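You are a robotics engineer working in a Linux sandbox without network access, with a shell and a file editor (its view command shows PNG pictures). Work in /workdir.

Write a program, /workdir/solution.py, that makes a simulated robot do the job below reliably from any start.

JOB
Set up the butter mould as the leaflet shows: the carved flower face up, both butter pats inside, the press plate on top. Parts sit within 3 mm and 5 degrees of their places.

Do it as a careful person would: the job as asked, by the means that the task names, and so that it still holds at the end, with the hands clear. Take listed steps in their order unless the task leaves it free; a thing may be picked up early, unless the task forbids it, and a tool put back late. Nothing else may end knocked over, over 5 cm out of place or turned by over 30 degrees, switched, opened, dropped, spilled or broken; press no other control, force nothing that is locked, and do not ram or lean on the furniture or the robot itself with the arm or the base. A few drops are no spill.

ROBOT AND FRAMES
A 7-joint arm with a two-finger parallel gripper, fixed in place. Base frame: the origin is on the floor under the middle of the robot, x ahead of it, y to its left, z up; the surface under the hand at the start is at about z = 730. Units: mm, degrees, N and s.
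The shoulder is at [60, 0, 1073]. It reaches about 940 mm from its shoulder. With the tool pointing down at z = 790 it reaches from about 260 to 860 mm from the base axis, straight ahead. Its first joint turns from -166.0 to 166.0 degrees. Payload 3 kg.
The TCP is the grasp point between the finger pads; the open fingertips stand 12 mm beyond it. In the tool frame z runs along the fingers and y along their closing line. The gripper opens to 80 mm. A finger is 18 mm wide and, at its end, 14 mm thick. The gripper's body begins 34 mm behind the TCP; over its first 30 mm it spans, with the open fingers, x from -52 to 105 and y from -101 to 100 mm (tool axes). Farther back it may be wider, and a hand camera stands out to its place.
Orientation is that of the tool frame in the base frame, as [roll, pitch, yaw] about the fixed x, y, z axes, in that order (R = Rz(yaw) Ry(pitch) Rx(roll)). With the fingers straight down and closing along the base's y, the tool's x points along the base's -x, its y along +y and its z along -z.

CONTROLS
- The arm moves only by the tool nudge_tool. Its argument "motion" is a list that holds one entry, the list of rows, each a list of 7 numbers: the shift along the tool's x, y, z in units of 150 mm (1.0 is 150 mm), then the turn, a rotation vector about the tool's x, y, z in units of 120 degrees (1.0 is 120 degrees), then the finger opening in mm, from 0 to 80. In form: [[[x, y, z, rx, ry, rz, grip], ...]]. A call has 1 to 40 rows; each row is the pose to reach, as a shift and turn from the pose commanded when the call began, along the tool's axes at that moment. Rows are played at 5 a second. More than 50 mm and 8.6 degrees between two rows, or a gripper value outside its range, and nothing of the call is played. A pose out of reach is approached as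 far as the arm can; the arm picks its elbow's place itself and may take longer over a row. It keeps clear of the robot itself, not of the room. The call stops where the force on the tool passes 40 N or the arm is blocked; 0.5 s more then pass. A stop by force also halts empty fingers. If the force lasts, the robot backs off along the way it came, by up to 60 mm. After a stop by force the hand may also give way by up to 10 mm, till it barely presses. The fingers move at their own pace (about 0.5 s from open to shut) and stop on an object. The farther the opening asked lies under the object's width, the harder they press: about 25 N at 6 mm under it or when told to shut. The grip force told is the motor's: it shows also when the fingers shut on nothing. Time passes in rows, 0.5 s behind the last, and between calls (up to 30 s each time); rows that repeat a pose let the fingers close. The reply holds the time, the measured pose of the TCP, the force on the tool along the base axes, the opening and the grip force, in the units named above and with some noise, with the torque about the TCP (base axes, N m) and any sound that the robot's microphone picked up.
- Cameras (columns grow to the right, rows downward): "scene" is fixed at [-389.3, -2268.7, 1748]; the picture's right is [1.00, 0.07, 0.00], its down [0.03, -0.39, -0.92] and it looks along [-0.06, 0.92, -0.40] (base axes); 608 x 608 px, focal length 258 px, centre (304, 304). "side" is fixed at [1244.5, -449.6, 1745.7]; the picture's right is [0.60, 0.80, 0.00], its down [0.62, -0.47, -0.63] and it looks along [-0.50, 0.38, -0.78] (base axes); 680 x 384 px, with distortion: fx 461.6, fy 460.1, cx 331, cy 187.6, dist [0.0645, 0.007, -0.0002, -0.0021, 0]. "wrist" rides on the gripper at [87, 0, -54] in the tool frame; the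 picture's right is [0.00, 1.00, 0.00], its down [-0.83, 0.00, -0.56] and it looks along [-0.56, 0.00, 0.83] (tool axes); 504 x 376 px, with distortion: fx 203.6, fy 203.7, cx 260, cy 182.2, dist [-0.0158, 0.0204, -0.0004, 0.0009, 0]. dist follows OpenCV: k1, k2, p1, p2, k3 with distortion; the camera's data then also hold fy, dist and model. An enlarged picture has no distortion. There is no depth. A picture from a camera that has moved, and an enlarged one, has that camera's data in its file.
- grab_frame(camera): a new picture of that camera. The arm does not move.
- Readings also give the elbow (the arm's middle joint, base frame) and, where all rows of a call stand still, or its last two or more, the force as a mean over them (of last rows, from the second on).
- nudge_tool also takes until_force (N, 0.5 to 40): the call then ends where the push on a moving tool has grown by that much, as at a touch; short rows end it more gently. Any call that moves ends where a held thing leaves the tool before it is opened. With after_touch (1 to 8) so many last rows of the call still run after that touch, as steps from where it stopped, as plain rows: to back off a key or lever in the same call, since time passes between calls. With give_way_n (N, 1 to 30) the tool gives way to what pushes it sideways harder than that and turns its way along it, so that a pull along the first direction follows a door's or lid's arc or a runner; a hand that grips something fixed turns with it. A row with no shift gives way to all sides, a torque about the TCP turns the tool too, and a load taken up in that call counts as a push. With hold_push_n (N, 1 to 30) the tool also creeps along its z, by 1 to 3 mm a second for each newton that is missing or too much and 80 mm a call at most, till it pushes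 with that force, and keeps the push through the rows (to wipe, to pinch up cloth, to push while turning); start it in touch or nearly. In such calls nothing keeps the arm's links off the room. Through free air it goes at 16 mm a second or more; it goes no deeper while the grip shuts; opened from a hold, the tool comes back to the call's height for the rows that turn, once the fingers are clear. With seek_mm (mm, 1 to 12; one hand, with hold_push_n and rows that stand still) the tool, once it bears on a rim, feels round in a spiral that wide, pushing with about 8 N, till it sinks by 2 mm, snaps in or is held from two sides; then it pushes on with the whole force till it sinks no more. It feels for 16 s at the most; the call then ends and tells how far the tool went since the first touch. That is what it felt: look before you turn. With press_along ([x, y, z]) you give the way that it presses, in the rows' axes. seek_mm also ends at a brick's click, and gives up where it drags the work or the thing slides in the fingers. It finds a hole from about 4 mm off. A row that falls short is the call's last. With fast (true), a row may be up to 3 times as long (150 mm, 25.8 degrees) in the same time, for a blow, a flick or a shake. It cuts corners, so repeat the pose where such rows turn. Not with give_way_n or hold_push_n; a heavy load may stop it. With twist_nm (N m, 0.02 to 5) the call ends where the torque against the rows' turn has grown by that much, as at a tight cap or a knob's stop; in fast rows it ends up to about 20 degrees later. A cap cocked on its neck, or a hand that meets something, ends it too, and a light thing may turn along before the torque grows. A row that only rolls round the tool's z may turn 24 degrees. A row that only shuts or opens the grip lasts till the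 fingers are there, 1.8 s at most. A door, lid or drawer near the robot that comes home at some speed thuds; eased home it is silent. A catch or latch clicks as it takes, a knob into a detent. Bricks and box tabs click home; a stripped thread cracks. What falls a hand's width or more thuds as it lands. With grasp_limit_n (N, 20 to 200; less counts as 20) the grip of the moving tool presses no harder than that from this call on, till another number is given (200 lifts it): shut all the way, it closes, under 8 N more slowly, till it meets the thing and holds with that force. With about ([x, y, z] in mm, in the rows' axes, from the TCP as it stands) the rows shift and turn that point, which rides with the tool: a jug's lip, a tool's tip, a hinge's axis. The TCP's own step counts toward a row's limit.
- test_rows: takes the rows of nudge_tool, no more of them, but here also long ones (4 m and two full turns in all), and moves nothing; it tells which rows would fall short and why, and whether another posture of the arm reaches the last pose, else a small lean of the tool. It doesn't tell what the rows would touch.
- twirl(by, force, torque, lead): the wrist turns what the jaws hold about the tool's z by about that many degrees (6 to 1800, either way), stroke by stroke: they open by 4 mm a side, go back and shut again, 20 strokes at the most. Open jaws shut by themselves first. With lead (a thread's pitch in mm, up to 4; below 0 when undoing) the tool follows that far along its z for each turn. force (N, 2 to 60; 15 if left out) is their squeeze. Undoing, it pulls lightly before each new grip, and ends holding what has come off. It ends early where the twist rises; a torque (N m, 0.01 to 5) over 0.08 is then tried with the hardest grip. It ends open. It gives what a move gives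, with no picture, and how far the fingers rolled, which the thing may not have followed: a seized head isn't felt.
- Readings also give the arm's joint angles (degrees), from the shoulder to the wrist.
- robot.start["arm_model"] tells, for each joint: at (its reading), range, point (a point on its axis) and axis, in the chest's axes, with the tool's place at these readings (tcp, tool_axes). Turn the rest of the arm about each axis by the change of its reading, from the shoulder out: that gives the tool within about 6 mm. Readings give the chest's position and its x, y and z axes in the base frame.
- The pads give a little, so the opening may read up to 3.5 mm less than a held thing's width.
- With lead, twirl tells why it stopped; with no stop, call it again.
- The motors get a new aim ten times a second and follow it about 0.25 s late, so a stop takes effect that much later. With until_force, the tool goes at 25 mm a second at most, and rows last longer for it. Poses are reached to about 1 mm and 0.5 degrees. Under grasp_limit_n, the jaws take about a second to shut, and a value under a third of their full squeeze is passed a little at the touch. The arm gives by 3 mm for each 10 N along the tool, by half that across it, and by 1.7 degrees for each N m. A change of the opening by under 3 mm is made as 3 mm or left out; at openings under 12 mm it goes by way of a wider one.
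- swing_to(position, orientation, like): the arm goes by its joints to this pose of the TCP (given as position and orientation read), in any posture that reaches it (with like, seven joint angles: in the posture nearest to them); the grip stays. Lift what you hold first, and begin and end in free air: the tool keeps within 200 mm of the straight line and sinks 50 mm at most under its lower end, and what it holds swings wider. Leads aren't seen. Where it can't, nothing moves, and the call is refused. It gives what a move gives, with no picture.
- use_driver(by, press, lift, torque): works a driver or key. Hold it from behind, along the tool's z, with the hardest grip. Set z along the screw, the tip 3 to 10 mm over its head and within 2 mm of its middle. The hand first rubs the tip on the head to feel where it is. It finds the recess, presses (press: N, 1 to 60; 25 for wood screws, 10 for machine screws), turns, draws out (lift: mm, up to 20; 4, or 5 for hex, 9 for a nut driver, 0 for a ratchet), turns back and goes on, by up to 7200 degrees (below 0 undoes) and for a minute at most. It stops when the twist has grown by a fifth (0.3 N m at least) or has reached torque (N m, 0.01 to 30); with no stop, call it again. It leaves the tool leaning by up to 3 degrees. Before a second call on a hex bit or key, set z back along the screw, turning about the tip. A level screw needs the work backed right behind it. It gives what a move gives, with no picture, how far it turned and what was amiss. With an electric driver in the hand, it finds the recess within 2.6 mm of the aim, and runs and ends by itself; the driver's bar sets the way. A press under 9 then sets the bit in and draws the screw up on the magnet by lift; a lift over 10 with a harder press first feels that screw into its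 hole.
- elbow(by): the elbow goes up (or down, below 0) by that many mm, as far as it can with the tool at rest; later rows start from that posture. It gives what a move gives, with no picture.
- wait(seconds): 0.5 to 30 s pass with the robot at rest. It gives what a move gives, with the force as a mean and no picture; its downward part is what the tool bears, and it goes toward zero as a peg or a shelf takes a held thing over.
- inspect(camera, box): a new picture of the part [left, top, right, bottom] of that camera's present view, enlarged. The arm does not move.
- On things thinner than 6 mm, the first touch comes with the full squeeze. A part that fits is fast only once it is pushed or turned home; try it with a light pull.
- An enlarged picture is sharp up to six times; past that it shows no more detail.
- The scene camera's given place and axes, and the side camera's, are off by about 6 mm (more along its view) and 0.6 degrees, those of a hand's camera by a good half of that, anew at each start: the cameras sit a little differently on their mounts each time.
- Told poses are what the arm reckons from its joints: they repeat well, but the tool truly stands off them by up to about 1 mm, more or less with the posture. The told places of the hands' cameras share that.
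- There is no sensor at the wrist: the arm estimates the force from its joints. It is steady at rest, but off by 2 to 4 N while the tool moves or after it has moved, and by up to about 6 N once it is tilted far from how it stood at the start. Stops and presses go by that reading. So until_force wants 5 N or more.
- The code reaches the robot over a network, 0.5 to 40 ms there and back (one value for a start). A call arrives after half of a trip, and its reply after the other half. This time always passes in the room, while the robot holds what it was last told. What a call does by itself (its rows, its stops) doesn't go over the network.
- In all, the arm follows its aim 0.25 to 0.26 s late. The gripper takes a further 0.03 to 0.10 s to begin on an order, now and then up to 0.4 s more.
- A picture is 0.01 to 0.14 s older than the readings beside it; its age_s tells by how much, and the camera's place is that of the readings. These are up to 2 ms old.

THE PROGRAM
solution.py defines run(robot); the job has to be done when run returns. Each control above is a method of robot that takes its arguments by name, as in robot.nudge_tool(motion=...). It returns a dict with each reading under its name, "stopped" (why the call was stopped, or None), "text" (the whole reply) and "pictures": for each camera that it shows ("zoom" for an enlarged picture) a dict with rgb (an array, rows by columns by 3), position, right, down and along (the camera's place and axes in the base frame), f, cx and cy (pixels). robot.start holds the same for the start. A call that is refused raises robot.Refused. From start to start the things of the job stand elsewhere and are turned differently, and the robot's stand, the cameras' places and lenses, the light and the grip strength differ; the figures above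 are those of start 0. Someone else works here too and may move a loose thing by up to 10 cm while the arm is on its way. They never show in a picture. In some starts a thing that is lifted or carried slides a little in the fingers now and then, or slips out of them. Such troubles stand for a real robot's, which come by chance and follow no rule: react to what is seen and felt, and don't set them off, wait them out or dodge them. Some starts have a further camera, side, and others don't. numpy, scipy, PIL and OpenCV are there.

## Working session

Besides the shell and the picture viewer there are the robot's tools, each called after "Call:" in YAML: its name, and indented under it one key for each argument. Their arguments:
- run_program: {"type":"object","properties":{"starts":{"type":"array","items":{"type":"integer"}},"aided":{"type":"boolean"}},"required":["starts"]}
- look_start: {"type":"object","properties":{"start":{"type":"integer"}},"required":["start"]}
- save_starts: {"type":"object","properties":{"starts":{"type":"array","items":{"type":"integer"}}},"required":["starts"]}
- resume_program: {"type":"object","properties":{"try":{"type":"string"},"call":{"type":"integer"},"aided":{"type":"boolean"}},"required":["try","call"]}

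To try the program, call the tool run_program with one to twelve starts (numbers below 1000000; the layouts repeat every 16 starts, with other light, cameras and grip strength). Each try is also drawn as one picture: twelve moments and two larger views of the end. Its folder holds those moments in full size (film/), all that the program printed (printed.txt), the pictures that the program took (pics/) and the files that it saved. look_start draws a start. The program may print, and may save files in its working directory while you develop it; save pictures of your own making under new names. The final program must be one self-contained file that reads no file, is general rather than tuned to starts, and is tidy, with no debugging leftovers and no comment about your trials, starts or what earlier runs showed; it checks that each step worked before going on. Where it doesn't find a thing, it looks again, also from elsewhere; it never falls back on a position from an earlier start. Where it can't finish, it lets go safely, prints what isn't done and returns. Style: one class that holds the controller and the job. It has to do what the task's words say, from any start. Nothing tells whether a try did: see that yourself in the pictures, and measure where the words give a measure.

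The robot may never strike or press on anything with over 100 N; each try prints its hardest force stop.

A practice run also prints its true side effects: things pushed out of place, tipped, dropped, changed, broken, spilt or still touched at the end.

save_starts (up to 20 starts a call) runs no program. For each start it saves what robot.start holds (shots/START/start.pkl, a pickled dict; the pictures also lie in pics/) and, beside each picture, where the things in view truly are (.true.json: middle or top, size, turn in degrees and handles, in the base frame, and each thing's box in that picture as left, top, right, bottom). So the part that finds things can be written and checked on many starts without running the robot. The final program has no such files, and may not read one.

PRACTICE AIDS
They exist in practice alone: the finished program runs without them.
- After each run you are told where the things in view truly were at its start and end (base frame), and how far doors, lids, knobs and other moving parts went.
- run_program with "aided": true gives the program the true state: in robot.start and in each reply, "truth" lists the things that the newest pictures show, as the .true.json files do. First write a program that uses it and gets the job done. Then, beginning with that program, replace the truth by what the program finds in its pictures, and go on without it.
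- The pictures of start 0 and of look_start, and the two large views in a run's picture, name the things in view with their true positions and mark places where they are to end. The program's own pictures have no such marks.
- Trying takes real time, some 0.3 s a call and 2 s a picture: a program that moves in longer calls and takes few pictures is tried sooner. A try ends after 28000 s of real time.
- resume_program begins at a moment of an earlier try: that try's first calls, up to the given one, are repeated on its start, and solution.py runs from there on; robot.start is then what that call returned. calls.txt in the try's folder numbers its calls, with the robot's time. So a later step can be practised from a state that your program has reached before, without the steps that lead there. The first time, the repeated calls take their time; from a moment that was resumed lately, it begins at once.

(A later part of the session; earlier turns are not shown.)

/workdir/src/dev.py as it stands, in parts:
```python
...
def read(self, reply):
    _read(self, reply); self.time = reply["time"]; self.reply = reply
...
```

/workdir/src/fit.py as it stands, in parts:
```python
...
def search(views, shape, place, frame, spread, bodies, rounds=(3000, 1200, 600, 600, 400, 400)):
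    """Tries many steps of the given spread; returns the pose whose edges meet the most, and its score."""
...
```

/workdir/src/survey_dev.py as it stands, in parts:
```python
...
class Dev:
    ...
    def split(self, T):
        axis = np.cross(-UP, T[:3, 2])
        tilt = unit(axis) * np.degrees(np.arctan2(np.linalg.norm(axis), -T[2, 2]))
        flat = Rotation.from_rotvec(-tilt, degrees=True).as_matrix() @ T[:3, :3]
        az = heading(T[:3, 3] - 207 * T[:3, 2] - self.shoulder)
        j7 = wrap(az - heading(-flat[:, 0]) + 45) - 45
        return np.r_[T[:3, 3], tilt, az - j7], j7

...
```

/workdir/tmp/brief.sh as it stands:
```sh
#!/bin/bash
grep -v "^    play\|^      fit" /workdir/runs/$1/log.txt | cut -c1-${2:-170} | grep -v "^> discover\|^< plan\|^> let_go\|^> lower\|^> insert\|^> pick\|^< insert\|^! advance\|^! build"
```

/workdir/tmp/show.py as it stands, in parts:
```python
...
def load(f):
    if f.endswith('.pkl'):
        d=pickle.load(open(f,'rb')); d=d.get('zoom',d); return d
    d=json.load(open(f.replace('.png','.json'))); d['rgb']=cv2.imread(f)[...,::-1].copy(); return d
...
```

```bash
cd /workdir && tmp/brief.sh 024_start14 190 | grep -v "^   [a-z]* \[" | head -70; grep -n -B12 -A3 "passed its limit" runs/024_start10/log.txt | cut -c1-230 | head -40
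```

```text
> build  t=0 call=0 cpu=0
> find_mould t=0 call=0 cpu=0
< find_mould [396.34 593.12 739.56  -0.09  -0.   -45.06] E=[ 2.53 -0.91 -4.69  0.03  0.14 -0.02] tint=[ 0.37 -0.37  4.35] board=[-0.97 10.22 -0.05  0.08  0.04  0.02]
> survey t=35 call=24 cpu=6
< discover True [-255.29   36.98    2.56    0.11   -0.11    0.  ] s=0.97 c=0.83
< discover True [-255.19   93.03    2.47    0.17   -0.2    -0.02] s=0.95 c=0.86
< discover True [-262.31  -65.4     2.66    0.05    0.05   -0.05] s=0.97 c=0.87
< discover True [-318.45  -65.44    2.47    0.02    0.05    0.15] s=0.94 c=0.98
< discover True [ 220.91 -121.72    0.01   -0.05    0.13 -170.66] s=1.00 c=0.97
< discover True [189.75   7.31   0.3    0.07  -0.1  154.53] s=1.00 c=0.97
< discover True [ 299.79  -49.8    -0.19   -0.06    0.13 -179.97] s=0.99 c=0.92
< discover True [349.66 -49.75  -0.46   0.05  -0.13 179.96] s=0.87 c=0.97
< discover True [ 36.71 126.12   0.43   0.09   0.05   2.89] s=0.99 c=0.80
< discover True [374.52 145.54  -0.56   0.1   -0.03  65.71] s=0.93 c=0.93
< survey 
> advance flower t=90 call=56 cpu=34
> make_way flower t=90 call=56 cpu=34
> carry_aside flower  t=90 call=56 cpu=34
< carry_aside False
> slide flower t=90 call=56 cpu=34
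< slide False [ 37.79 126.47   3.49   5.67   5.04   6.4 ]
! make_way: RuntimeError('there is no way to take the flower plate')
> free_hand t=122 call=59 cpu=37
> build  t=127 call=61 cpu=37
> check_mould t=127 call=61 cpu=37
> survey  t=141 call=71 cpu=38
< survey 
> advance flower t=159 call=81 cpu=40
> make_way flower t=159 call=81 cpu=40
> carry_aside flower  t=159 call=81 cpu=40
< carry_aside False
> slide flower t=159 call=81 cpu=41
< slide False [ 37.42 126.75   3.59   7.01   5.36   6.54]
! make_way: RuntimeError('there is no way to take the flower plate')
> free_hand t=168 call=84 cpu=43
> build  t=173 call=86 cpu=43
> check_mould t=173 call=86 cpu=43
> survey  t=187 call=96 cpu=45
< survey 
> advance flower t=204 call=106 cpu=46
> make_way flower t=204 call=106 cpu=47
> carry_aside flower  t=204 call=106 cpu=47
< carry_aside False
> slide flower t=204 call=106 cpu=47
< slide False [ 38.   126.06   3.66   5.62   5.57   6.75]
! make_way: RuntimeError('there is no way to take the flower plate')
> free_hand t=213 call=109 cpu=49
> build  t=218 call=111 cpu=49
> check_mould t=218 call=111 cpu=49
> survey  t=233 call=121 cpu=51
< survey 
> advance flower t=250 call=131 cpu=52
> make_way flower t=250 call=131 cpu=53
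> carry_aside flower  t=250 call=131 cpu=53
< carry_aside False
> slide flower t=250 call=131 cpu=53
< slide False [ 37.88 126.44   3.43   5.79   5.25   6.63]
! make_way: RuntimeError('there is no way to take the flower plate')
> free_hand t=259 call=134 cpu=55
> build  t=264 call=136 cpu=55
> check_mould t=264 call=136 cpu=55
> survey  t=278 call=146 cpu=57
< survey 
> advance flower t=296 call=157 cpu=58
> make_way flower t=296 call=157 cpu=58
> carry_aside flower  t=296 call=157 cpu=58
< carry_aside False
> slide flower t=296 call=157 cpu=59
< slide True [149.79 127.49   0.28   0.49   0.12 -16.22]
> advance flower t=322 call=169 cpu=62
156-      fit#69 flower v [18] [ 143.42  103.1    15.31   -2.26 -179.75   -0.78] d [ 0.07  0.11  0.02 -0.03 -0.42  0.2 ] s=0.99 e=0.09 n=133
157-< slide True [143.36 103.23   1.31   0.37  -0.78 178.56]
158-> advance flower t=131 call=68 cpu=33
159-< plan cost=3.21 grip=[-7.  0. 14.  0.  0.  0.] w=54 open=78.0 rel=66 target=[  0.   0.  30.   0.   0. 180.]
160-> pick flower   t=131 call=68 cpu=33
161-    play 13 [150.2  102.53  96.24] err [-0.44  0.11 -0.12] gap=80.0 g=0.1 F=[0.6, 1.7, -1.5] str=607 J=[-15, 43, 12, 92, -11, 46, -87] 
162-    play 5 u [150.73 102.63  70.44] err [0.16 0.1  0.05] gap=80.0 g=0.0 F=[0.6, 1.1, 1.3] str=609 J=[-15, 46, 12, 91, -12, 44, -87] 
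163-      fit#70 flower v [19] [144.04 103.64   0.88   0.28  -0.23 178.53] d [-0.67 -0.43 -0.42  0.35  0.06 -0.03] s=0.99 e=0.05 n=127
164-      fit#71 flower v [19] [143.82 103.66   0.5    0.27  -0.32 178.52] d [ 0.23 -0.    0.64  0.   -0.01 -0.  ] s=0.99 e=0.11 n=127
165-< plan cost=3.20 grip=[-7.  0. 14.  0.  0.  0.] w=54 open=78.0 rel=66 target=[  0.   0.  30.   0.   0. 180.]
166-    play 4 [150.83 102.63  70.44] err [0.21 0.06 0.03] gap=80.0 g=0.0 F=[0.4, 1.2, 1.3] str=609 J=[-15, 46, 12, 91, -12, 44, -87] 
167-    play 11 u [150.47 103.53  14.54] err [-0.38 -0.09 -0.07] gap=80.0 g=0.0 F=[0.9, 1.2, 0.5] str=618 J=[-14, 52, 10, 89, -13, 40, -86] 
168:    play 4 [150.47 103.33  14.64] err [-0.26  0.13 -0.15] gap=55.2 g=5.3 F=[0.9, 1.5, 0.5] str=619 J=[-14, 52, 11, 88, -13, 41, -87] stopped in row 1: the force on the tool passed its limit at 
169:! pick: RuntimeError('the arm was stopped: stopped in row 1: the force on the tool passed its limit at 40 N (the readings are from after the stop); the commanded pose is now the measured one')
170:! advance: RuntimeError('the arm was stopped: stopped in row 1: the force on the tool passed its limit at 40 N (the readings are from after the stop); the commanded pose is now the measured one')
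171:! build: RuntimeError('the arm was stopped: stopped in row 1: the force on the tool passed its limit at 40 N (the readings are from after the stop); the commanded pose is now the measured one')
172-> free_hand t=143 call=74 cpu=34
173-    play 4 [150.47 103.33  14.64] err [0. 0. 0.] gap=63.6 g=0.1 F=[1.0, 1.7, 0.3] str=619 J=[-14, 52, 11, 88, -13, 41, -87] 
174-    play 15 [150.59 102.3  159.34] err [-0.29  0.51  0.1 ] gap=63.6 g=0.0 F=[-0.3, 0.7, -2.1] str=610 J=[-16, 37, 13, 91, -10, 53, -88] 
```

```bash
cd /workdir && awk '/> advance press/,/> check_mould/' runs/024_start4/log.txt | cut -c1-175 | sed 's/ str=.*J=[^]]*\]//' | tail -48
```

```text
> insert  0 t=720 call=376 cpu=84
    play 20 [ 22.33   6.77 169.4 ] err [-0.31  0.19 -0.35] gap=32.0 g=35.6 F=[-0.3, 0.4, -1.1] 
    play 1 [  0.44  -0.86 168.62] err [ 0.56 -0.44  0.16] gap=32.0 g=35.9 F=[0.0, 0.2, -0.9] 
      fit#344 press v [103] [  0.17  -1.45 127.92  -0.14   0.25   0.06] d [-0.27 -0.85  0.11  0.11  0.24 -0.02] s=0.92 e=0.24 n=116
      fit#345 press v [103] [  0.17  -1.51 127.94  -0.13   0.25   0.05] d [-0.27 -0.91  0.13  0.12  0.24 -0.02] s=0.92 e=0.24 n=116
      fit#346 mould v [103] d [-0.16  0.31 -0.43  0.03 -0.02 -0.01] s=0.90 e=0.35 n=458
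      fit#347 side v [103] [  0.09  33.92  20.     0.    -0.05 179.98] d [-0.09  0.08 -0.   -0.03 -0.   -0.02] s=0.53 e=0.60 n=11
      fit#348 side v [103] [  0.09 -33.83  20.24   0.22   0.    -0.08] d [ 0.09  0.17  0.24  0.22  0.   -0.08] s=0.95 e=0.19 n=111
< see_work seat [ 0.09 -0.12 86.   -0.   -0.   -0.04] grip [  0.1    0.49  40.71  17.39 -17.75  88.82]
    play 2 u [  0.4    0.45 158.26] err [ 0.09 -0.21  0.45] gap=32.0 g=35.6 F=[-1.1, 0.2, -0.8] 
      fit#349 press v [104] [  0.16  -0.67 117.65  -0.14   0.1   -0.08] d [-0.23 -0.83  0.1  -0.43  0.22 -0.1 ] s=0.89 e=0.18 n=117
      fit#350 press v [104] [  0.16  -0.76 117.66  -0.2    0.11  -0.07] d [-0.23 -0.92  0.12 -0.49  0.22 -0.09] s=0.88 e=0.18 n=117
      fit#351 mould v [104] d [-0.11 -0.14 -0.34  0.04 -0.01  0.13] s=0.85 e=0.34 n=444
      fit#352 side v [104] [ -0.  34.  20.   0.  -0. 180.] d [ 0.  0.  0.  0.  0. -0.] s=0.00 e=1.00 n=0
      fit#353 side v [104] [  0.03 -33.99  20.22   0.11   0.    -0.02] d [ 0.03  0.01  0.22  0.11  0.   -0.02] s=0.90 e=0.24 n=111
< see_work seat [ 0.02 -0.07 86.   -0.   -0.   -0.  ] grip [  0.17   1.01  40.61  17.58 -18.25  88.9 ]
    play 3 u [  0.38   0.81 140.76] err [ 0.07 -0.2  -0.19] gap=32.0 g=35.9 F=[-0.1, -1.0, -0.6] 
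      fit#354 press v [105] [ -0.01  -0.86 100.14   0.14   0.07   0.08] d [-0.15 -0.54 -0.01  0.29 -0.03  0.29] s=0.92 e=0.14 n=117
      fit#355 press v [105] [ -0.03  -0.87 100.15   0.18   0.04   0.08] d [-0.17 -0.56 -0.    0.34 -0.05  0.3 ] s=0.91 e=0.13 n=117
      fit#356 mould v [105] d [-0.06 -0.19 -0.22  0.09 -0.   -0.04] s=0.88 e=0.30 n=408
      fit#357 side v [105] [ -0.  34.  20.   0.  -0. 180.] d [-0.  0. -0. -0. -0. -0.] s=0.00 e=1.00 n=0
      fit#358 side v [105] [  0.08 -33.9   20.27   0.29   0.01  -0.08] d [ 0.08  0.1   0.27  0.29  0.01 -0.08] s=0.95 e=0.22 n=115
< see_work seat [ 0.04 -0.14 86.   -0.   -0.   -0.01] grip [  0.35   1.76  40.62  17.31 -18.03  88.65]
    play 20 u [ -1.37   0.73 136.14] err [-0.39  0.26 -0.14] gap=32.0 g=35.8 F=[0.6, 0.2, 0.0] 
    play 13 u [  0.53   1.92 132.74] err [-0.33 -0.14  0.01] gap=32.0 g=36.0 F=[-0.2, 0.9, -1.8] 
      fit#359 press v [106] [ 0.41  1.06 92.3   0.31 -0.01 -0.38] d [ 0.26  0.85  0.18  0.23 -0.07 -0.5 ] s=0.90 e=0.26 n=82
      fit#360 press v [106] [ 0.39  1.47 92.27  0.48 -0.02 -0.46] d [ 0.25  1.25  0.15  0.4  -0.09 -0.57] s=0.90 e=0.29 n=82
      fit#361 mould v [106] d [0.28 0.19 0.06 0.1  0.03 0.08] s=0.84 e=0.30 n=403
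      fit#362 side v [106] [  0.04  34.32  20.15  -0.     0.24 180.  ] d [-0.04 -0.32  0.15  0.15  0.   -0.  ] s=0.86 e=0.42 n=14
      fit#363 side v [106] [  0.01 -33.91  20.17   0.15   0.    -0.09] d [ 0.01  0.09  0.17  0.15  0.   -0.09] s=0.97 e=0.18 n=116
< see_work seat [ 0.03  0.2  86.    0.   -0.   -0.04] grip [  0.13   1.08  40.44  17.29 -17.74  89.15]
> lower   t=737 call=386 cpu=85
    play 2 u [  0.18   1.84 126.66] err [-1.53 -0.12 -2.85] gap=32.0 g=35.6 F=[0.8, 1.7, 0.4] stopped in row 3: the force on the tool ch
< lower True [ 0.01  0.97 86.22  0.3   0.05 -0.42]
< insert held at [ 0.01  0.97 86.22  0.3   0.05 -0.42]
> let_go  t=738 call=387 cpu=85
    play 4 [  0.18   1.84 126.66] err [-0.  0.  0.] gap=43.9 g=0.0 F=[1.0, 1.5, 0.3] 
    play 6 [ -0.13   2.19 160.86] err [-0.43  0.3  -0.24] gap=43.9 g=0.1 F=[-1.3, -0.6, -0.1] 
    play 3 [  0.25   2.27 206.16] err [-0.41 -0.19 -0.45] gap=79.9 g=0.0 F=[0.9, -0.4, 1.6] 
> check_placed press 0 t=744 call=390 cpu=85
    play 9 [ -5.27   6.67 257.45] err [0.2  0.22 0.06] gap=79.9 g=0.0 F=[1.0, 0.4, 0.5] 
    play 1 [ -5.47   6.77 257.45] err [-0.    0.31  0.06] gap=79.9 g=0.1 F=[1.0, 0.2, 0.6] 
      fit#364 mould v [107, 108] d [-0.06 -0.05 -0.25 -0.02 -0.02 -0.13] s=0.77 e=0.48 n=1207
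      fit#365 mould v [107] d [-0.12  0.45 -0.16  0.11 -0.06 -0.1 ] s=0.76 e=0.42 n=552
      fit#366 mould v [108] d [ 0.79 -0.07  0.58  0.11 -0.42 -0.05] s=0.80 e=0.48 n=675
      fit#367 press v [107, 108] [-0.24  2.22 86.53  0.71 -0.36 -0.17] d [-0.37  2.36  0.21  0.59 -0.41 -0.3 ] s=0.91 e=0.15 n=222
< misfit press [2.2  0.81]
> check_mould t=748 call=394 cpu=86
```

```bash
cd /workdir && grep -n -A8 "> slide flower t=90" runs/024_start14/log.txt | cut -c1-200; grep -n -A16 "> slide flower t=296" runs/024_start14/log.txt | grep fit | cut -c1-200
```

```text
162:> slide flower t=90 call=56 cpu=34
163-    play 16 [ 36.18 130.74 102.1 ] err [0.85 0.36 0.1 ] gap=80.0 g=0.1 F=[0.1, -0.2, 0.0] str=665 J=[68, 57, -17, 71, 17, 39, 0] 
164-    play 6 u [ 37.15 131.07  68.9 ] err [ 0.69 -0.65  0.39] gap=80.0 g=0.1 F=[0.2, 1.1, 1.1] str=669 J=[67, 60, -16, 70, 17, 37, 0] 
165-      fit#84 flower v [17] [ 37.79 126.47   3.49   5.67   5.04   6.4 ] d [1.09 0.3  3.06 5.7  4.85 3.52] s=0.90 e=0.19 n=127
166-< slide False [ 37.79 126.47   3.49   5.67   5.04   6.4 ]
167-! make_way: RuntimeError('there is no way to take the flower plate')
168-! advance: RuntimeError('there is no way to take the flower plate')
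169-! build: RuntimeError('there is no way to take the flower plate')
170-> free_hand t=122 call=59 cpu=37
381-      fit#128 flower v [45] [ 37.29 125.15   0.43   0.26   0.02   2.77] d [ 0.47 -0.75  0.41  0.23  0.02  0.04] s=0.99 e=0.09 n=144
382-      fit#129 flower v [45] [ 37.28 125.25   0.28   0.03  -0.01   2.75] d [ 0.    0.13  0.64  0.   -0.   -0.02] s=0.99 e=0.13 n=144
390-      fit#130 flower v [46] [149.8  127.4    0.38   0.37   0.05 -16.25] d [ 0.15 -0.39  0.03 -0.2   0.06 -0.19] s=1.00 e=0.07 n=144
391-      fit#131 flower v [46] [ 149.8   127.31   14.38 -177.83   25.38    0.08] d [ 0.17  0.34 -0.03 -0.2  -0.06  0.19] s=1.00 e=0.07 n=144
392-      fit#132 flower v [46] [149.79 127.49   0.28   0.49   0.12 -16.22] d [ 0.4  -0.25  0.44 -0.64 -0.07 -0.27] s=1.00 e=0.07 n=133
393-      fit#133 flower v [46] [ 149.8   127.36   14.28 -177.72   25.33    0.19] d [ 0.39  0.1  -0.44 -0.64  0.07  0.27] s=1.00 e=0.07 n=133
394-      fit#134 flower v [46] [149.8  127.44   0.35   0.42   0.09 -16.22] d [ 0.56 -0.05 -0.09 -0.43 -0.16 -0.17] s=1.00 e=0.07 n=144
```

```bash
cd /workdir && export OMP_NUM_THREADS=1 && python3 tmp/rec.py 024_start4 2 344 354 359 367 && python3 -c "
from PIL import Image; im=Image.open('/workdir/tmp/a.png'); print(im.size)"
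```

```text
(1008, 1128)
```

View /workdir/tmp/a.png

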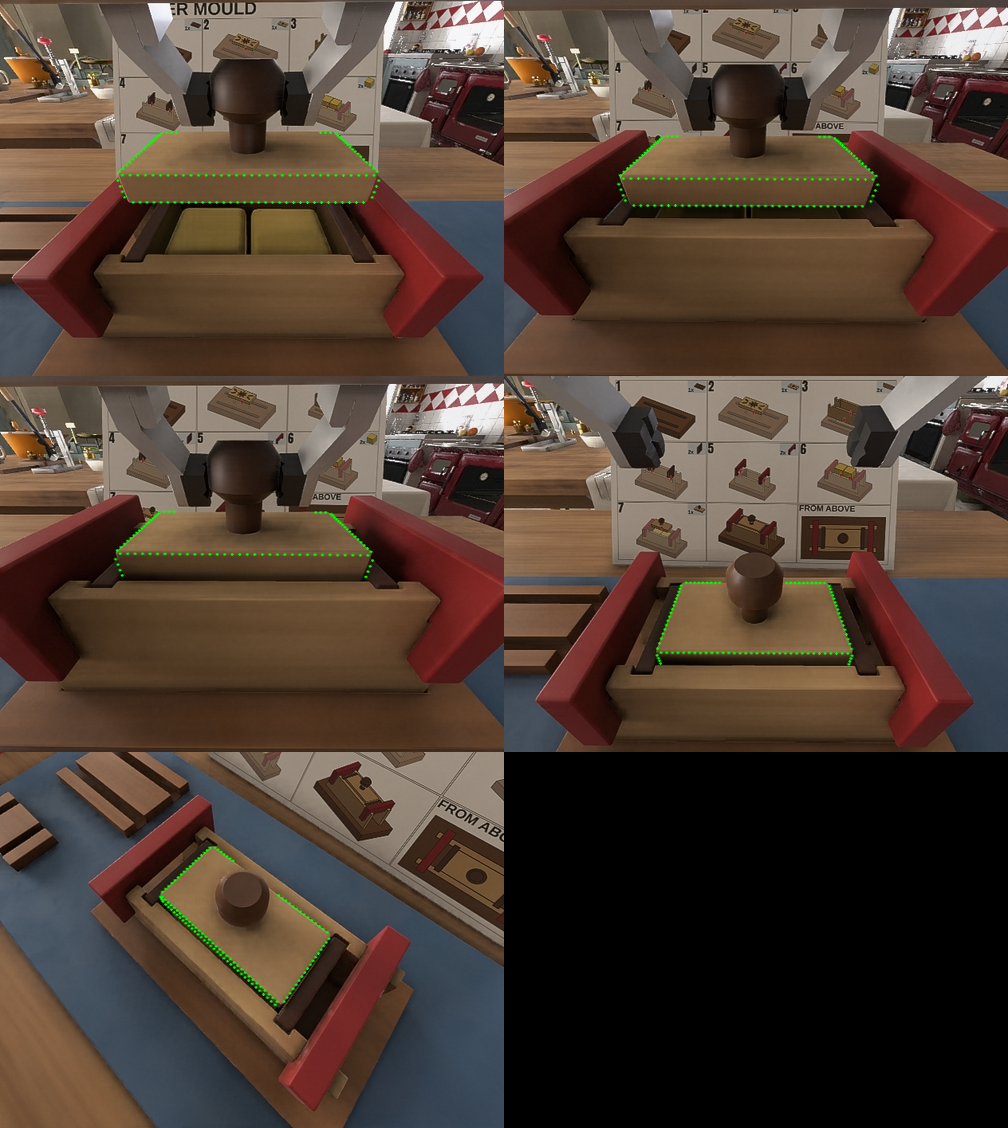

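```bash
cd /workdir && for r in runs/01[78]_* runs/02[34]_*; do echo -n "$(basename $r): press"; grep "misfit press" $r/log.txt | sed 's/.*\[/[/' | tr '\n' ' ' | cut -c1-50; echo -n "      pats"; grep "misfit pat" $r/log.txt | sed 's/.*\[/[/' | uniq | tr '\n' ' ' | cut -c1-130; echo; done | grep -v "^$"; tmp/brief.sh 024_start2 | awk '/> advance pat/,/> advance press/' | grep -v "^   \|misfit [sec]" | head -50
```

```text
017_start10: press      pats
017_start4: press      pats
017_start6: press[1.57 0.54] [1.59 0.61] 
      pats[2.19 0.7 ] [0.77 0.63] 
017_start7: press[1.85 0.76] [1.61 0.65] 
      pats[1.69 0.74] [1.04 0.46] 
018_start12: press[1.58 0.96] [1.78 0.82] 
      pats[2.92 0.61] [3.34 0.3 ] [2.28 7.08] [2.38 7.07] [0.41 0.66] [2.81 0.84] [0.28 0.63] [2.64 0.28] [0.64 0.55] 
018_start18: press[1.37 1.28] [1.21 1.14] 
      pats[2.89 0.29] [3.27 0.27] [2.07 7.27] [1.88 7.17] [1.97 2.46] [2.29 0.24] [1.73 2.49] [2.07 0.35] 
018_start26: press[1.84 0.63] [1.59 0.78] 
      pats[0.95 0.48] [0.92 1.37] 
018_start5: press[1.85 2.09] [2.27 0.78] 
      pats[2.95 0.84] [3.8  0.42] [9.12 8.97] [1.89 9.16] [0.3  1.66] [3.79 0.98] [0.41 2.09] [3.92 0.23] [0.39 0.19] 
023_start11: press[2.03 0.75] [2.11 0.9 ] 
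      pats[1.31 1.13] [0.96 0.77] 
023_start14: press      pats
023_start4: press      pats
023_start8: press[2.13 0.79] [2.16 0.57] 
      pats[1.4  0.22] [0.94 0.31] [1.07 0.53] 
023_start9: press[1.71 0.76] [1.4  0.38] [1.49 0.36] [1.49 0.26] [1
      pats[1.6  0.98] [1.34 0.34] 
024_start10: press[2.2  1.09] [2.3  1.61] 
      pats[1.39 0.28] [1.29 0.34] 
024_start14: press[1.05 0.69] [0.57 0.4 ] 
      pats[1.03 0.54] [1.58 0.44] 
024_start2: press[1.5  0.48] [1.47 1.46] 
      pats[2.85 0.35] [3.16 0.55] [3.23 0.39] [1.34 0.66] [2.67 1.65] [1.04 0.57] [1.35 0.38] 
024_start4: press[2.2  0.81] [2.44 0.67] 
      pats[2.78 1.16] [2.87 1.06] [2.86 0.38] [0.73 1.01] [1.16 0.68] 
024_start9: press[1.15 1.1 ] [0.83 0.47] 
      pats[1.51 0.74] [1.19 0.48] 
> advance pat t=476 call=245 cpu=52
< pick gap=47.5 at [ 527.29 -194.76  739.81    0.      0.   -128.86]
< see_work seat [26.11  0.17 44.   -0.    0.    0.13] grip [-0.78 -0.05 44.9   0.86 -0.61 89.96]
< see_work seat [26.05  0.16 44.   -0.    0.    0.12] grip [-0.68  0.01 44.72  0.86 -0.61 90.04]
< see_work seat [25.99  0.14 44.   -0.    0.    0.08] grip [-0.89  0.09 44.06  0.86 -0.61 90.02]
< see_work seat [26.12  0.31 44.   -0.    0.    0.16] grip [-0.52  0.29 44.15  0.85 -0.61 90.07]
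< lower True [26.35  0.54 65.62 -0.11 -0.    0.3 ]
> check_placed pat 0 t=509 call=264 cpu=56
< misfit pat [2.85 0.35]
! check_placed: RuntimeError('the butter pat does not sit in its place')
> build  t=512 call=268 cpu=57
> check_mould t=512 call=268 cpu=57
< misfit pat [3.16 0.55]
> survey  t=527 call=277 cpu=60
< survey 
> advance pat t=545 call=287 cpu=61
< misfit pat [3.23 0.39]
> slide pat  t=545 call=287 cpu=61
< slide True [26.16  0.04 44.3   1.51 -1.12 -0.35]
> check_placed pat 0 t=559 call=297 cpu=62
< misfit pat [1.34 0.66]
> advance pat t=562 call=301 cpu=63
< pick gap=47.5 at [ 617.48 -164.05  739.79   -0.      0.   -162.97]
< see_work seat [-26.53   0.57  44.    -0.     0.     0.09] grip [  0.96   0.82  39.81  -0.08  -0.08 -90.03]
< see_work seat [-26.57   0.57  44.    -0.     0.     0.06] grip [  0.53   0.9   40.38  -0.08  -0.08 -90.12]
< see_work seat [-26.54   0.6   44.     0.     0.     0.03] grip [  0.75   0.74  40.21  -0.08  -0.08 -90.26]
< see_work seat [-26.73   0.48  44.     0.     0.     0.06] grip [  0.69   0.42  40.23  -0.08  -0.08 -90.32]
< lower True [ -26.69    1.     68.99    0.15    0.08 -179.75]
> check_placed pat 1 t=595 call=321 cpu=66
< misfit pat [2.67 1.65]
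! check_placed: RuntimeError('the butter pat does not sit in its place')
> build  t=598 call=325 cpu=67
> check_mould t=598 call=325 cpu=67
< misfit pat [1.04 0.57]
< misfit pat [1.35 0.38]
> survey  t=613 call=334 cpu=69
< survey 
> advance press t=631 call=344 cpu=70
```

```bash
cd /workdir && for r in runs/01[78]_* runs/02[34]_*; do l=$(awk '/> advance press/,0' $r/log.txt | grep "< lower" | tail -1 | cut -c14-); [ -z "$l" ] && continue; echo "$(basename $r) low $l"; awk '/> check_placed press/,0' $r/log.txt | grep "fit.* press" | tail -1 | sed 's/.*press v \[[^]]*\]/                /; s/ d \[[^]]*\]//'; done; awk '/> lower   t=50/,/> build/' runs/024_start2/log.txt | cut -c1-170 | sed 's/ str=.*J=[^]]*\]//' | head -20
```

```text
017_start6 low [ -0.28   1.13  86.74  -0.4   -0.81 179.57]
< misfit press [1.59 0.61]
017_start7 low [ 0.51  0.6  87.46  0.33 -0.16 -0.1 ]
< misfit press [1.61 0.65]
018_start12 low [ -0.01   1.61  86.64  -0.08  -0.88 179.81]
< misfit press [1.78 0.82]
018_start18 low [ 1.38 -0.43 88.5   0.11 -0.67 -0.29]
< misfit press [1.21 1.14]
018_start26 low [   0.4     1.33   86.94    0.24    0.81 -179.94]
< misfit press [1.59 0.78]
018_start5 low [  -0.32    1.03   86.38   -0.78    1.16 -179.83]
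< misfit press [2.27 0.78]
023_start11 low [ -0.05   1.21  86.52  -0.2   -0.79 179.93]
< misfit press [2.11 0.9 ]
023_start8 low [ -0.05   1.37  85.77  -0.17  -0.58 179.88]
< misfit press [2.16 0.57]
023_start9 low [ 0.01  0.36 84.56 -0.09 -0.73 -0.26]
< misfit press [1.55 0.47]
024_start10 low [-0.56  1.83 86.58  1.63 -0.05 -0.12]
< misfit press [2.3  1.61]
024_start14 low [   0.14    0.61   84.26    0.35    0.37 -179.88]
< misfit press [0.57 0.4 ]
024_start2 low [ 0.1   1.14 87.29  1.11 -0.25 -0.11]
< misfit press [1.47 1.46]
024_start4 low [ 0.01  0.97 86.22  0.3   0.05 -0.42]
< misfit press [2.44 0.67]
024_start9 low [ -0.06   0.02  84.36  -0.82  -1.13 179.6 ]
< misfit press [0.83 0.47]
> lower   t=502 call=260 cpu=56
    play 5 u [ 25.83   0.9  109.77] err [-0.22 -0.28 -0.06] gap=47.5 g=6.8 F=[-1.4, -1.4, -0.3] 
< lower True [26.35  0.54 65.62 -0.11 -0.    0.3 ]
< insert held at [26.35  0.54 65.62 -0.11 -0.    0.3 ]
> let_go  t=504 call=261 cpu=56
    play 4 [ 25.93   0.9  109.78] err [-0.15 -0.3  -0.05] gap=61.6 g=0.0 F=[-1.4, -1.3, 0.7] 
    play 3 [ 25.61   0.63 127.68] err [ 0.19  0.1  -0.02] gap=61.6 g=0.1 F=[-0.4, -0.2, -0.5] 
    play 3 [ 25.78   0.99 172.97] err [-0.17 -0.13 -0.31] gap=80.2 g=0.1 F=[0.0, 0.5, 0.7] 
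> check_placed pat 0 t=509 call=264 cpu=56
    play 7 [ 21.14   5.96 227.96] err [-0.03 -0.11 -0.35] gap=80.2 g=0.1 F=[-2.0, 0.6, -0.1] 
    play 1 [ 21.04   5.86 227.76] err [-0.02  0.03 -0.15] gap=80.2 g=0.0 F=[-2.0, 0.6, -0.1] 
      fit#243 mould v [71, 72] d [ 0.6   0.15 -0.31  0.17 -0.3   0.05] s=0.82 e=0.46 n=1476
      fit#244 mould v [71] d [ 0.19  0.59 -0.45  0.21  0.03 -0.01] s=0.81 e=0.40 n=742
      fit#245 mould v [72] d [ 0.57 -0.01  0.42  0.1  -0.4   0.06] s=0.89 e=0.44 n=737
      fit#246 pat v [71, 72] [26.18  2.72 43.78 -0.28 -0.17  0.14] d [ 0.02  2.82 -0.11 -0.18 -0.51  0.19] s=0.76 e=0.10 n=45
< misfit pat [2.85 0.35]
! check_placed: RuntimeError('the butter pat does not sit in its place')
! advance: RuntimeError('the butter pat does not sit in its place')
! build: RuntimeError('the butter pat does not sit in its place')
> build  t=512 call=268 cpu=57
```

```bash
cd /workdir && cat tmp/truth.py; f=$(ls shots/0/pics/*wrist*.true.json shots/0/*wrist*.true.json 2>/dev/null | head -1); echo $f; python3 -c "
import json,sys; d=json.load(open('$f')); print(type(d)); print(json.dumps(d)[:900])"
```

```text
import json,numpy as np
def things(i):
    T={}
    for cam in ['side','wrist','scene']:
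        for t in json.load(open(f'/workdir/shots/{i%16}/pics/000_{cam}.true.json'))['things']:
            T[(t['name'],tuple(t['centre']))]=t
    return list(T.values())
def sole(i):
    b=[t for t in things(i) if 'side' in t['name']]; c=np.mean([t['centre'] for t in b],0); a=np.radians(b[0]['yaw'])
    X=np.array([np.cos(a),np.sin(a),0]);Y=np.array([-np.sin(a),np.cos(a),0]); p=c+255*X-65*Y; p[2]=740
    q=np.round((np.array([p@X,p@Y]))/1)
    return p,b[0]['yaw']
shots/0/pics/000_wrist.true.json
<class 'dict'>
{"time_s": 0.0, "things": [{"name": "carved flower plate", "centre": [855.0, -140.0, 747.0], "size": [106.0, 54.0, 14.0], "yaw": 170.0, "tilt": 0, "foot_top_z": [740.0, 754.0], "box": [288, 268, 317, 291]}, {"name": "grooved side board", "centre": [787.0, 295.0, 780.0], "size": [200.0, 12.0, 76.0], "yaw": -90.0, "tilt": 0, "foot_top_z": [742.0, 818.0], "box": [427, 261, 532, 296]}, {"name": "dark end board", "centre": [685.0, 358.0, 775.0], "size": [10.0, 65.0, 66.0], "yaw": -90.0, "tilt": 0, "foot_top_z": [742.0, 808.0], "box": [522, 230, 530, 265]}, {"name": "red clamp", "centre": [591.0, -194.0, 756.0], "size": [16.0, 106.0, 52.0], "yaw": 22.0, "tilt": 0, "foot_top_z": [730.0, 782.0], "box": [267, 196, 319, 231]}, {"name": "butter pat", "centre": [663.0, -246.0, 761.0], "size": [49.0, 50.0, 42.0], "yaw": -107.0, "tilt": 0, "foot_top_z": [740.0, 782.0], "box": [253, 223, 280, 252]}, {"
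```

```bash
cd /workdir && python3 - <<'EOF'
import re,glob
for r in sorted(glob.glob('runs/02[34]_*')):
    L=open(r+'/log.txt').read().split('\n'); low=None; grip=None; st=0
    for l in L:
        if l.startswith('< see_work'): grip=l.split('grip')[1]
        if l.startswith('< lower'): low=l[13:]; g=grip
        if l.startswith('> check_placed pat') and low: st=1
        if st and 'fit#' in l and ' pat v' in l:
            m=re.search(r'\] (\[[^]]*\]) d \[[^]]*\] (.*)',l)
            f=lambda s:[float(x) for x in s.strip(' []').split()]
            a,b=f(low),f(m.group(1)); gg=f(g)
            print(r[5:],'rel',a[:3],'move %.1f %.1f'%(b[0]-a[0],b[1]-a[1]),'tilt',a[3:5],'yaw %.0f'%a[5],'grip',gg,m.group(2)); st=0; low=None
EOF
```

```text
023_start11 rel [26.32, 0.1, 69.61] move -0.5 -0.7 tilt [0.43, 0.32] yaw 180 grip [0.54, 0.84, 39.9, -0.08, -0.08, -89.88] s=0.83 e=0.15 n=69
023_start11 rel [-26.5, 0.63, 69.36] move -0.8 -0.3 tilt [0.21, -0.11] yaw 180 grip [0.29, 0.43, 40.2, -0.0, 0.0, 0.1] s=1.00 e=0.08 n=87
023_start8 rel [-26.79, 0.21, 68.97] move 1.1 0.2 tilt [0.26, -0.05] yaw -180 grip [0.5, 0.01, 40.66, 0.08, 0.07, -90.2] s=0.93 e=0.07 n=91
023_start8 rel [26.27, -0.13, 111.59] move 0.1 0.0 tilt [-179.84, -0.31] yaw 0 grip [-0.63, 0.17, 2.22, -127.16, 127.2, 0.22] s=0.84 e=0.10 n=69
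023_start9 rel [-26.31, 0.54, 70.2] move 1.1 0.6 tilt [-0.4, -0.23] yaw -180 grip [0.12, 0.55, 40.34, -5.89, -5.89, -89.81] s=0.96 e=0.09 n=92
023_start9 rel [26.85, 0.6, 69.25] move -0.2 0.2 tilt [-0.13, -0.06] yaw 0 grip [-0.61, 0.45, 40.31, 0.08, -0.08, 90.01] s=0.83 e=0.10 n=73
024_start10 rel [-26.32, 0.23, 66.75] move 0.1 0.1 tilt [-0.32, -0.2] yaw -180 grip [0.57, 0.04, 43.09, 0.0, -0.0, -90.12] s=0.83 e=0.12 n=90
024_start10 rel [26.69, 0.91, 69.0] move -0.2 0.4 tilt [-0.2, -0.25] yaw 0 grip [-0.6, 1.06, 39.85, 0.08, -0.08, 90.07] s=0.88 e=0.20 n=69
024_start14 rel [26.68, 0.44, 67.81] move -0.2 0.7 tilt [-0.43, 0.32] yaw 179 grip [0.63, -1.38, 42.0, 0.16, 0.16, -89.91] s=0.80 e=0.12 n=68
024_start14 rel [-26.78, 0.23, 69.44] move -1.2 -0.5 tilt [-0.34, -0.28] yaw 180 grip [0.72, -0.2, 40.4, 0.0, 0.0, -0.09] s=1.00 e=0.08 n=90
024_start2 rel [26.35, 0.54, 65.62] move -0.2 2.2 tilt [-0.11, -0.0] yaw 0 grip [-0.52, 0.29, 44.15, 0.85, -0.61, 90.07] s=0.76 e=0.10 n=45
024_start2 rel [-26.69, 1.0, 68.99] move 2.1 -0.2 tilt [0.15, 0.08] yaw -180 grip [0.69, 0.42, 40.23, -0.08, -0.08, -90.32] s=0.82 e=0.20 n=72
024_start4 rel [26.58, -0.11, 66.12] move -0.6 3.2 tilt [-0.11, 0.16] yaw 180 grip [-0.36, -0.45, 43.81, -0.79, -0.7, -89.84] s=0.88 e=0.22 n=75
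024_start4 rel [-26.26, 0.53, 65.45] move 0.0 0.2 tilt [0.1, 0.14] yaw 180 grip [-0.54, -0.28, 43.73, 0.0, -0.0, -90.04] s=0.88 e=0.11 n=75
024_start9 rel [-26.72, 0.63, 69.97] move 1.2 -0.2 tilt [-0.31, 0.18] yaw -180 grip [0.6, 0.47, 40.01, 0.24, 0.23, -90.12] s=0.90 e=0.10 n=92
024_start9 rel [26.17, 0.61, 70.72] move -0.2 0.5 tilt [-0.09, 0.28] yaw 180 grip [0.58, -0.71, 40.54, -6.05, -6.04, -89.79] s=0.80 e=0.10 n=73
```

```bash
cd /workdir && awk '/> advance pat t=476/,/> lower/' runs/024_start2/log.txt | grep "pat v\|play . [^u]" | cut -c1-170 | sed 's/ str=.*J=[^]]*\]//' | head -14; echo;  n=$(grep -n "> check_placed pat" runs/024_start4/log.txt | head -1 | cut -d: -f1); head -$n runs/024_start4/log.txt | tail -60 | grep "pat v\|^< pick" | cut -c1-170 | head -12
```

```text
      fit#219 pat v [66] [ 234.52 -123.21   -0.52   -0.01    0.27  -38.98] d [ 0.07 -0.43  0.26  0.17  0.11  0.21] s=1.00 e=0.02 n=72
      fit#220 pat v [66] [ 234.52 -123.21   -0.51    0.01    0.27  -38.97] d [-0.   -0.    0.01  0.02  0.01  0.01] s=1.00 e=0.02 n=72
      fit#221 pat v [66] [ 235.14 -122.42   -1.22    0.19    0.22   51.02] d [ 1.    0.01 -0.7   0.01  0.02  0.  ] s=0.88 e=0.33 n=72
      fit#222 pat v [66] [ 234.66 -123.13   -0.84   -0.21    0.22  -39.01] d [ 0.02  0.22  0.21  0.    0.   -0.04] s=1.00 e=0.07 n=72
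    play 4 [ 235.66 -123.41   96.45] err [ 0.22 -0.6  -0.23] gap=73.0 g=0.1 F=[-0.7, -0.3, -0.4] 
    play 4 [ 234.69 -123.13   39.36] err [0.12 0.05 0.22] gap=47.5 g=6.8 F=[-1.1, -0.8, 0.0] 
    play 5 [ 234.88 -122.79   58.26] err [-0.21  0.14 -0.75] gap=47.5 g=6.6 F=[-0.1, 0.3, -1.2] 

      fit#263 pat v [78] [ 220.09    5.15   -0.76   -0.51   -0.18 -179.96] d [-0.08  0.33  0.25 -0.01 -0.04  0.1 ] s=1.00 e=0.02 n=72
      fit#264 pat v [78] [ 220.09    5.14   -0.75   -0.51   -0.18 -179.96] d [ 0.    0.01  0.01 -0.   -0.    0.01] s=1.00 e=0.02 n=72
      fit#265 pat v [78] [220.08   6.48  -1.69  -0.28   0.23 -89.97] d [-1.33 -0.   -0.93 -0.    0.08 -0.01] s=1.00 e=0.21 n=59
      fit#266 pat v [78] [ 220.11    5.4    -1.1    -0.44   -0.21 -179.97] d [-0.01 -0.27  0.2  -0.   -0.   -0.01] s=1.00 e=0.08 n=59
< pick gap=47.5 at [754.39 -79.92 739.67   0.    -0.    89.91]
```

```bash
cd /workdir && awk '/> advance pat t=476/,/> lower/' runs/024_start2/log.txt | grep -a "pat v" | cut -c1-170 | sed -n 5,12p; echo; n=$(grep -n "> check_placed pat" runs/024_start4/log.txt | head -1 | cut -d: -f1); head -$n runs/024_start4/log.txt | tail -50 | grep "pat v" | cut -c1-170 | tail -8; export OMP_NUM_THREADS=1; python3 tmp/rec.py 024_start2 2 223 224
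```

```text
      fit#263 pat v [78] [ 220.09    5.15   -0.76   -0.51   -0.18 -179.96] d [-0.08  0.33  0.25 -0.01 -0.04  0.1 ] s=1.00 e=0.02 n=72
      fit#264 pat v [78] [ 220.09    5.14   -0.75   -0.51   -0.18 -179.96] d [ 0.    0.01  0.01 -0.   -0.    0.01] s=1.00 e=0.02 n=72
      fit#265 pat v [78] [220.08   6.48  -1.69  -0.28   0.23 -89.97] d [-1.33 -0.   -0.93 -0.    0.08 -0.01] s=1.00 e=0.21 n=59
      fit#266 pat v [78] [ 220.11    5.4    -1.1    -0.44   -0.21 -179.97] d [-0.01 -0.27  0.2  -0.   -0.   -0.01] s=1.00 e=0.08 n=59
```

```bash
cd /workdir && awk '/> advance pat t=476/,/> lower/' runs/024_start2/log.txt | head -24 | cut -c1-190 | sed 's/ str=[0-9]*//'
```

```text
> advance pat t=476 call=245 cpu=52
< plan cost=2.36 grip=[ 0.   0.  40.5  0.   0.  90. ] w=49 open=73.0 rel=61 target=[26.62  0.06 70.   -0.   -0.    0.  ]
< plan cost=2.38 grip=[ 0.   0.  40.5  0.   0.  90. ] w=49 open=73.0 rel=61 target=[-26.38   0.06  70.    -0.    -0.     0.  ]
< plan cost=2.72 grip=[  0.    0.   40.5  -0.   -0.  -90. ] w=49 open=73.0 rel=61 target=[ 26.62   0.06  70.    -0.     0.   180.  ]
< plan cost=2.73 grip=[  0.    0.   40.5  -0.   -0.  -90. ] w=49 open=73.0 rel=61 target=[-26.38   0.06  70.    -0.     0.   180.  ]
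> pick pat   t=476 call=245 cpu=54
    play 11 [ 235.23 -122.58  153.95] err [ 0.21  0.13 -0.27] gap=80.2 g=0.1 F=[-1.3, -0.2, 1.1] J=[-12, 9, -10, 136, 3, 34, 14] 
    play 10 u [ 235.66 -123.41   96.25] err [ 0.32 -0.86 -0.04] gap=80.2 g=0.0 F=[-0.6, -0.2, -0.4] J=[-13, 17, -9, 136, 6, 26, 12] 
      fit#219 pat v [66] [ 234.52 -123.21   -0.52   -0.01    0.27  -38.98] d [ 0.07 -0.43  0.26  0.17  0.11  0.21] s=1.00 e=0.02 n=72
      fit#220 pat v [66] [ 234.52 -123.21   -0.51    0.01    0.27  -38.97] d [-0.   -0.    0.01  0.02  0.01  0.01] s=1.00 e=0.02 n=72
      fit#221 pat v [66] [ 235.14 -122.42   -1.22    0.19    0.22   51.02] d [ 1.    0.01 -0.7   0.01  0.02  0.  ] s=0.88 e=0.33 n=72
      fit#222 pat v [66] [ 234.66 -123.13   -0.84   -0.21    0.22  -39.01] d [ 0.02  0.22  0.21  0.    0.   -0.04] s=1.00 e=0.07 n=72
< plan cost=2.36 grip=[ 0.   0.  40.5  0.   0.  90. ] w=49 open=73.0 rel=61 target=[26.62  0.06 70.   -0.   -0.    0.  ]
    play 4 [ 235.66 -123.41   96.45] err [ 0.22 -0.6  -0.23] gap=73.0 g=0.1 F=[-0.7, -0.3, -0.4] J=[-13, 17, -9, 136, 6, 26, 12] 
    play 11 u [ 234.69 -123.13   39.36] err [0.17 0.07 0.31] gap=73.0 g=0.0 F=[-1.1, -0.9, 0.0] J=[-14, 26, -7, 134, 8, 20, 11] 
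    play 4 [ 234.69 -123.13   39.36] err [0.12 0.05 0.22] gap=47.5 g=6.8 F=[-1.1, -0.8, 0.0] J=[-14, 26, -7, 134, 8, 20, 11] 
    play 5 [ 234.88 -122.79   58.26] err [-0.21  0.14 -0.75] gap=47.5 g=6.6 F=[-0.1, 0.3, -1.2] J=[-14, 23, -8, 135, 7, 22, 11] 
< pick gap=47.5 at [ 527.29 -194.76  739.81    0.      0.   -128.86]
> insert  0 t=494 call=252 cpu=55
    play 15 [ 26.13  -0.5  170.87] err [ 0.37  0.45 -0.3 ] gap=47.5 g=6.1 F=[-0.9, 0.1, -0.8] J=[0, 19, 2, 118, -1, 43, 2] 
      fit#223 mould v [67] d [ 0.74 -0.34  1.15  0.    0.    0.02] s=0.71 e=0.28 n=52
      fit#224 mould v [67] d [ 0.91 -1.08 -4.7  -1.23 -0.16  0.04] s=0.99 e=0.09 n=52
      fit#225 mould v [67] d [-0.39  0.68 -0.61  0.14  0.04 -0.18] s=0.94 e=0.34 n=626
      fit#226 side v [67] [ -0.22 -33.84  20.13   0.19  -0.01   0.17] d [-0.22  0.16  0.13  0.19 -0.01  0.17] s=0.99 e=0.21 n=111
```

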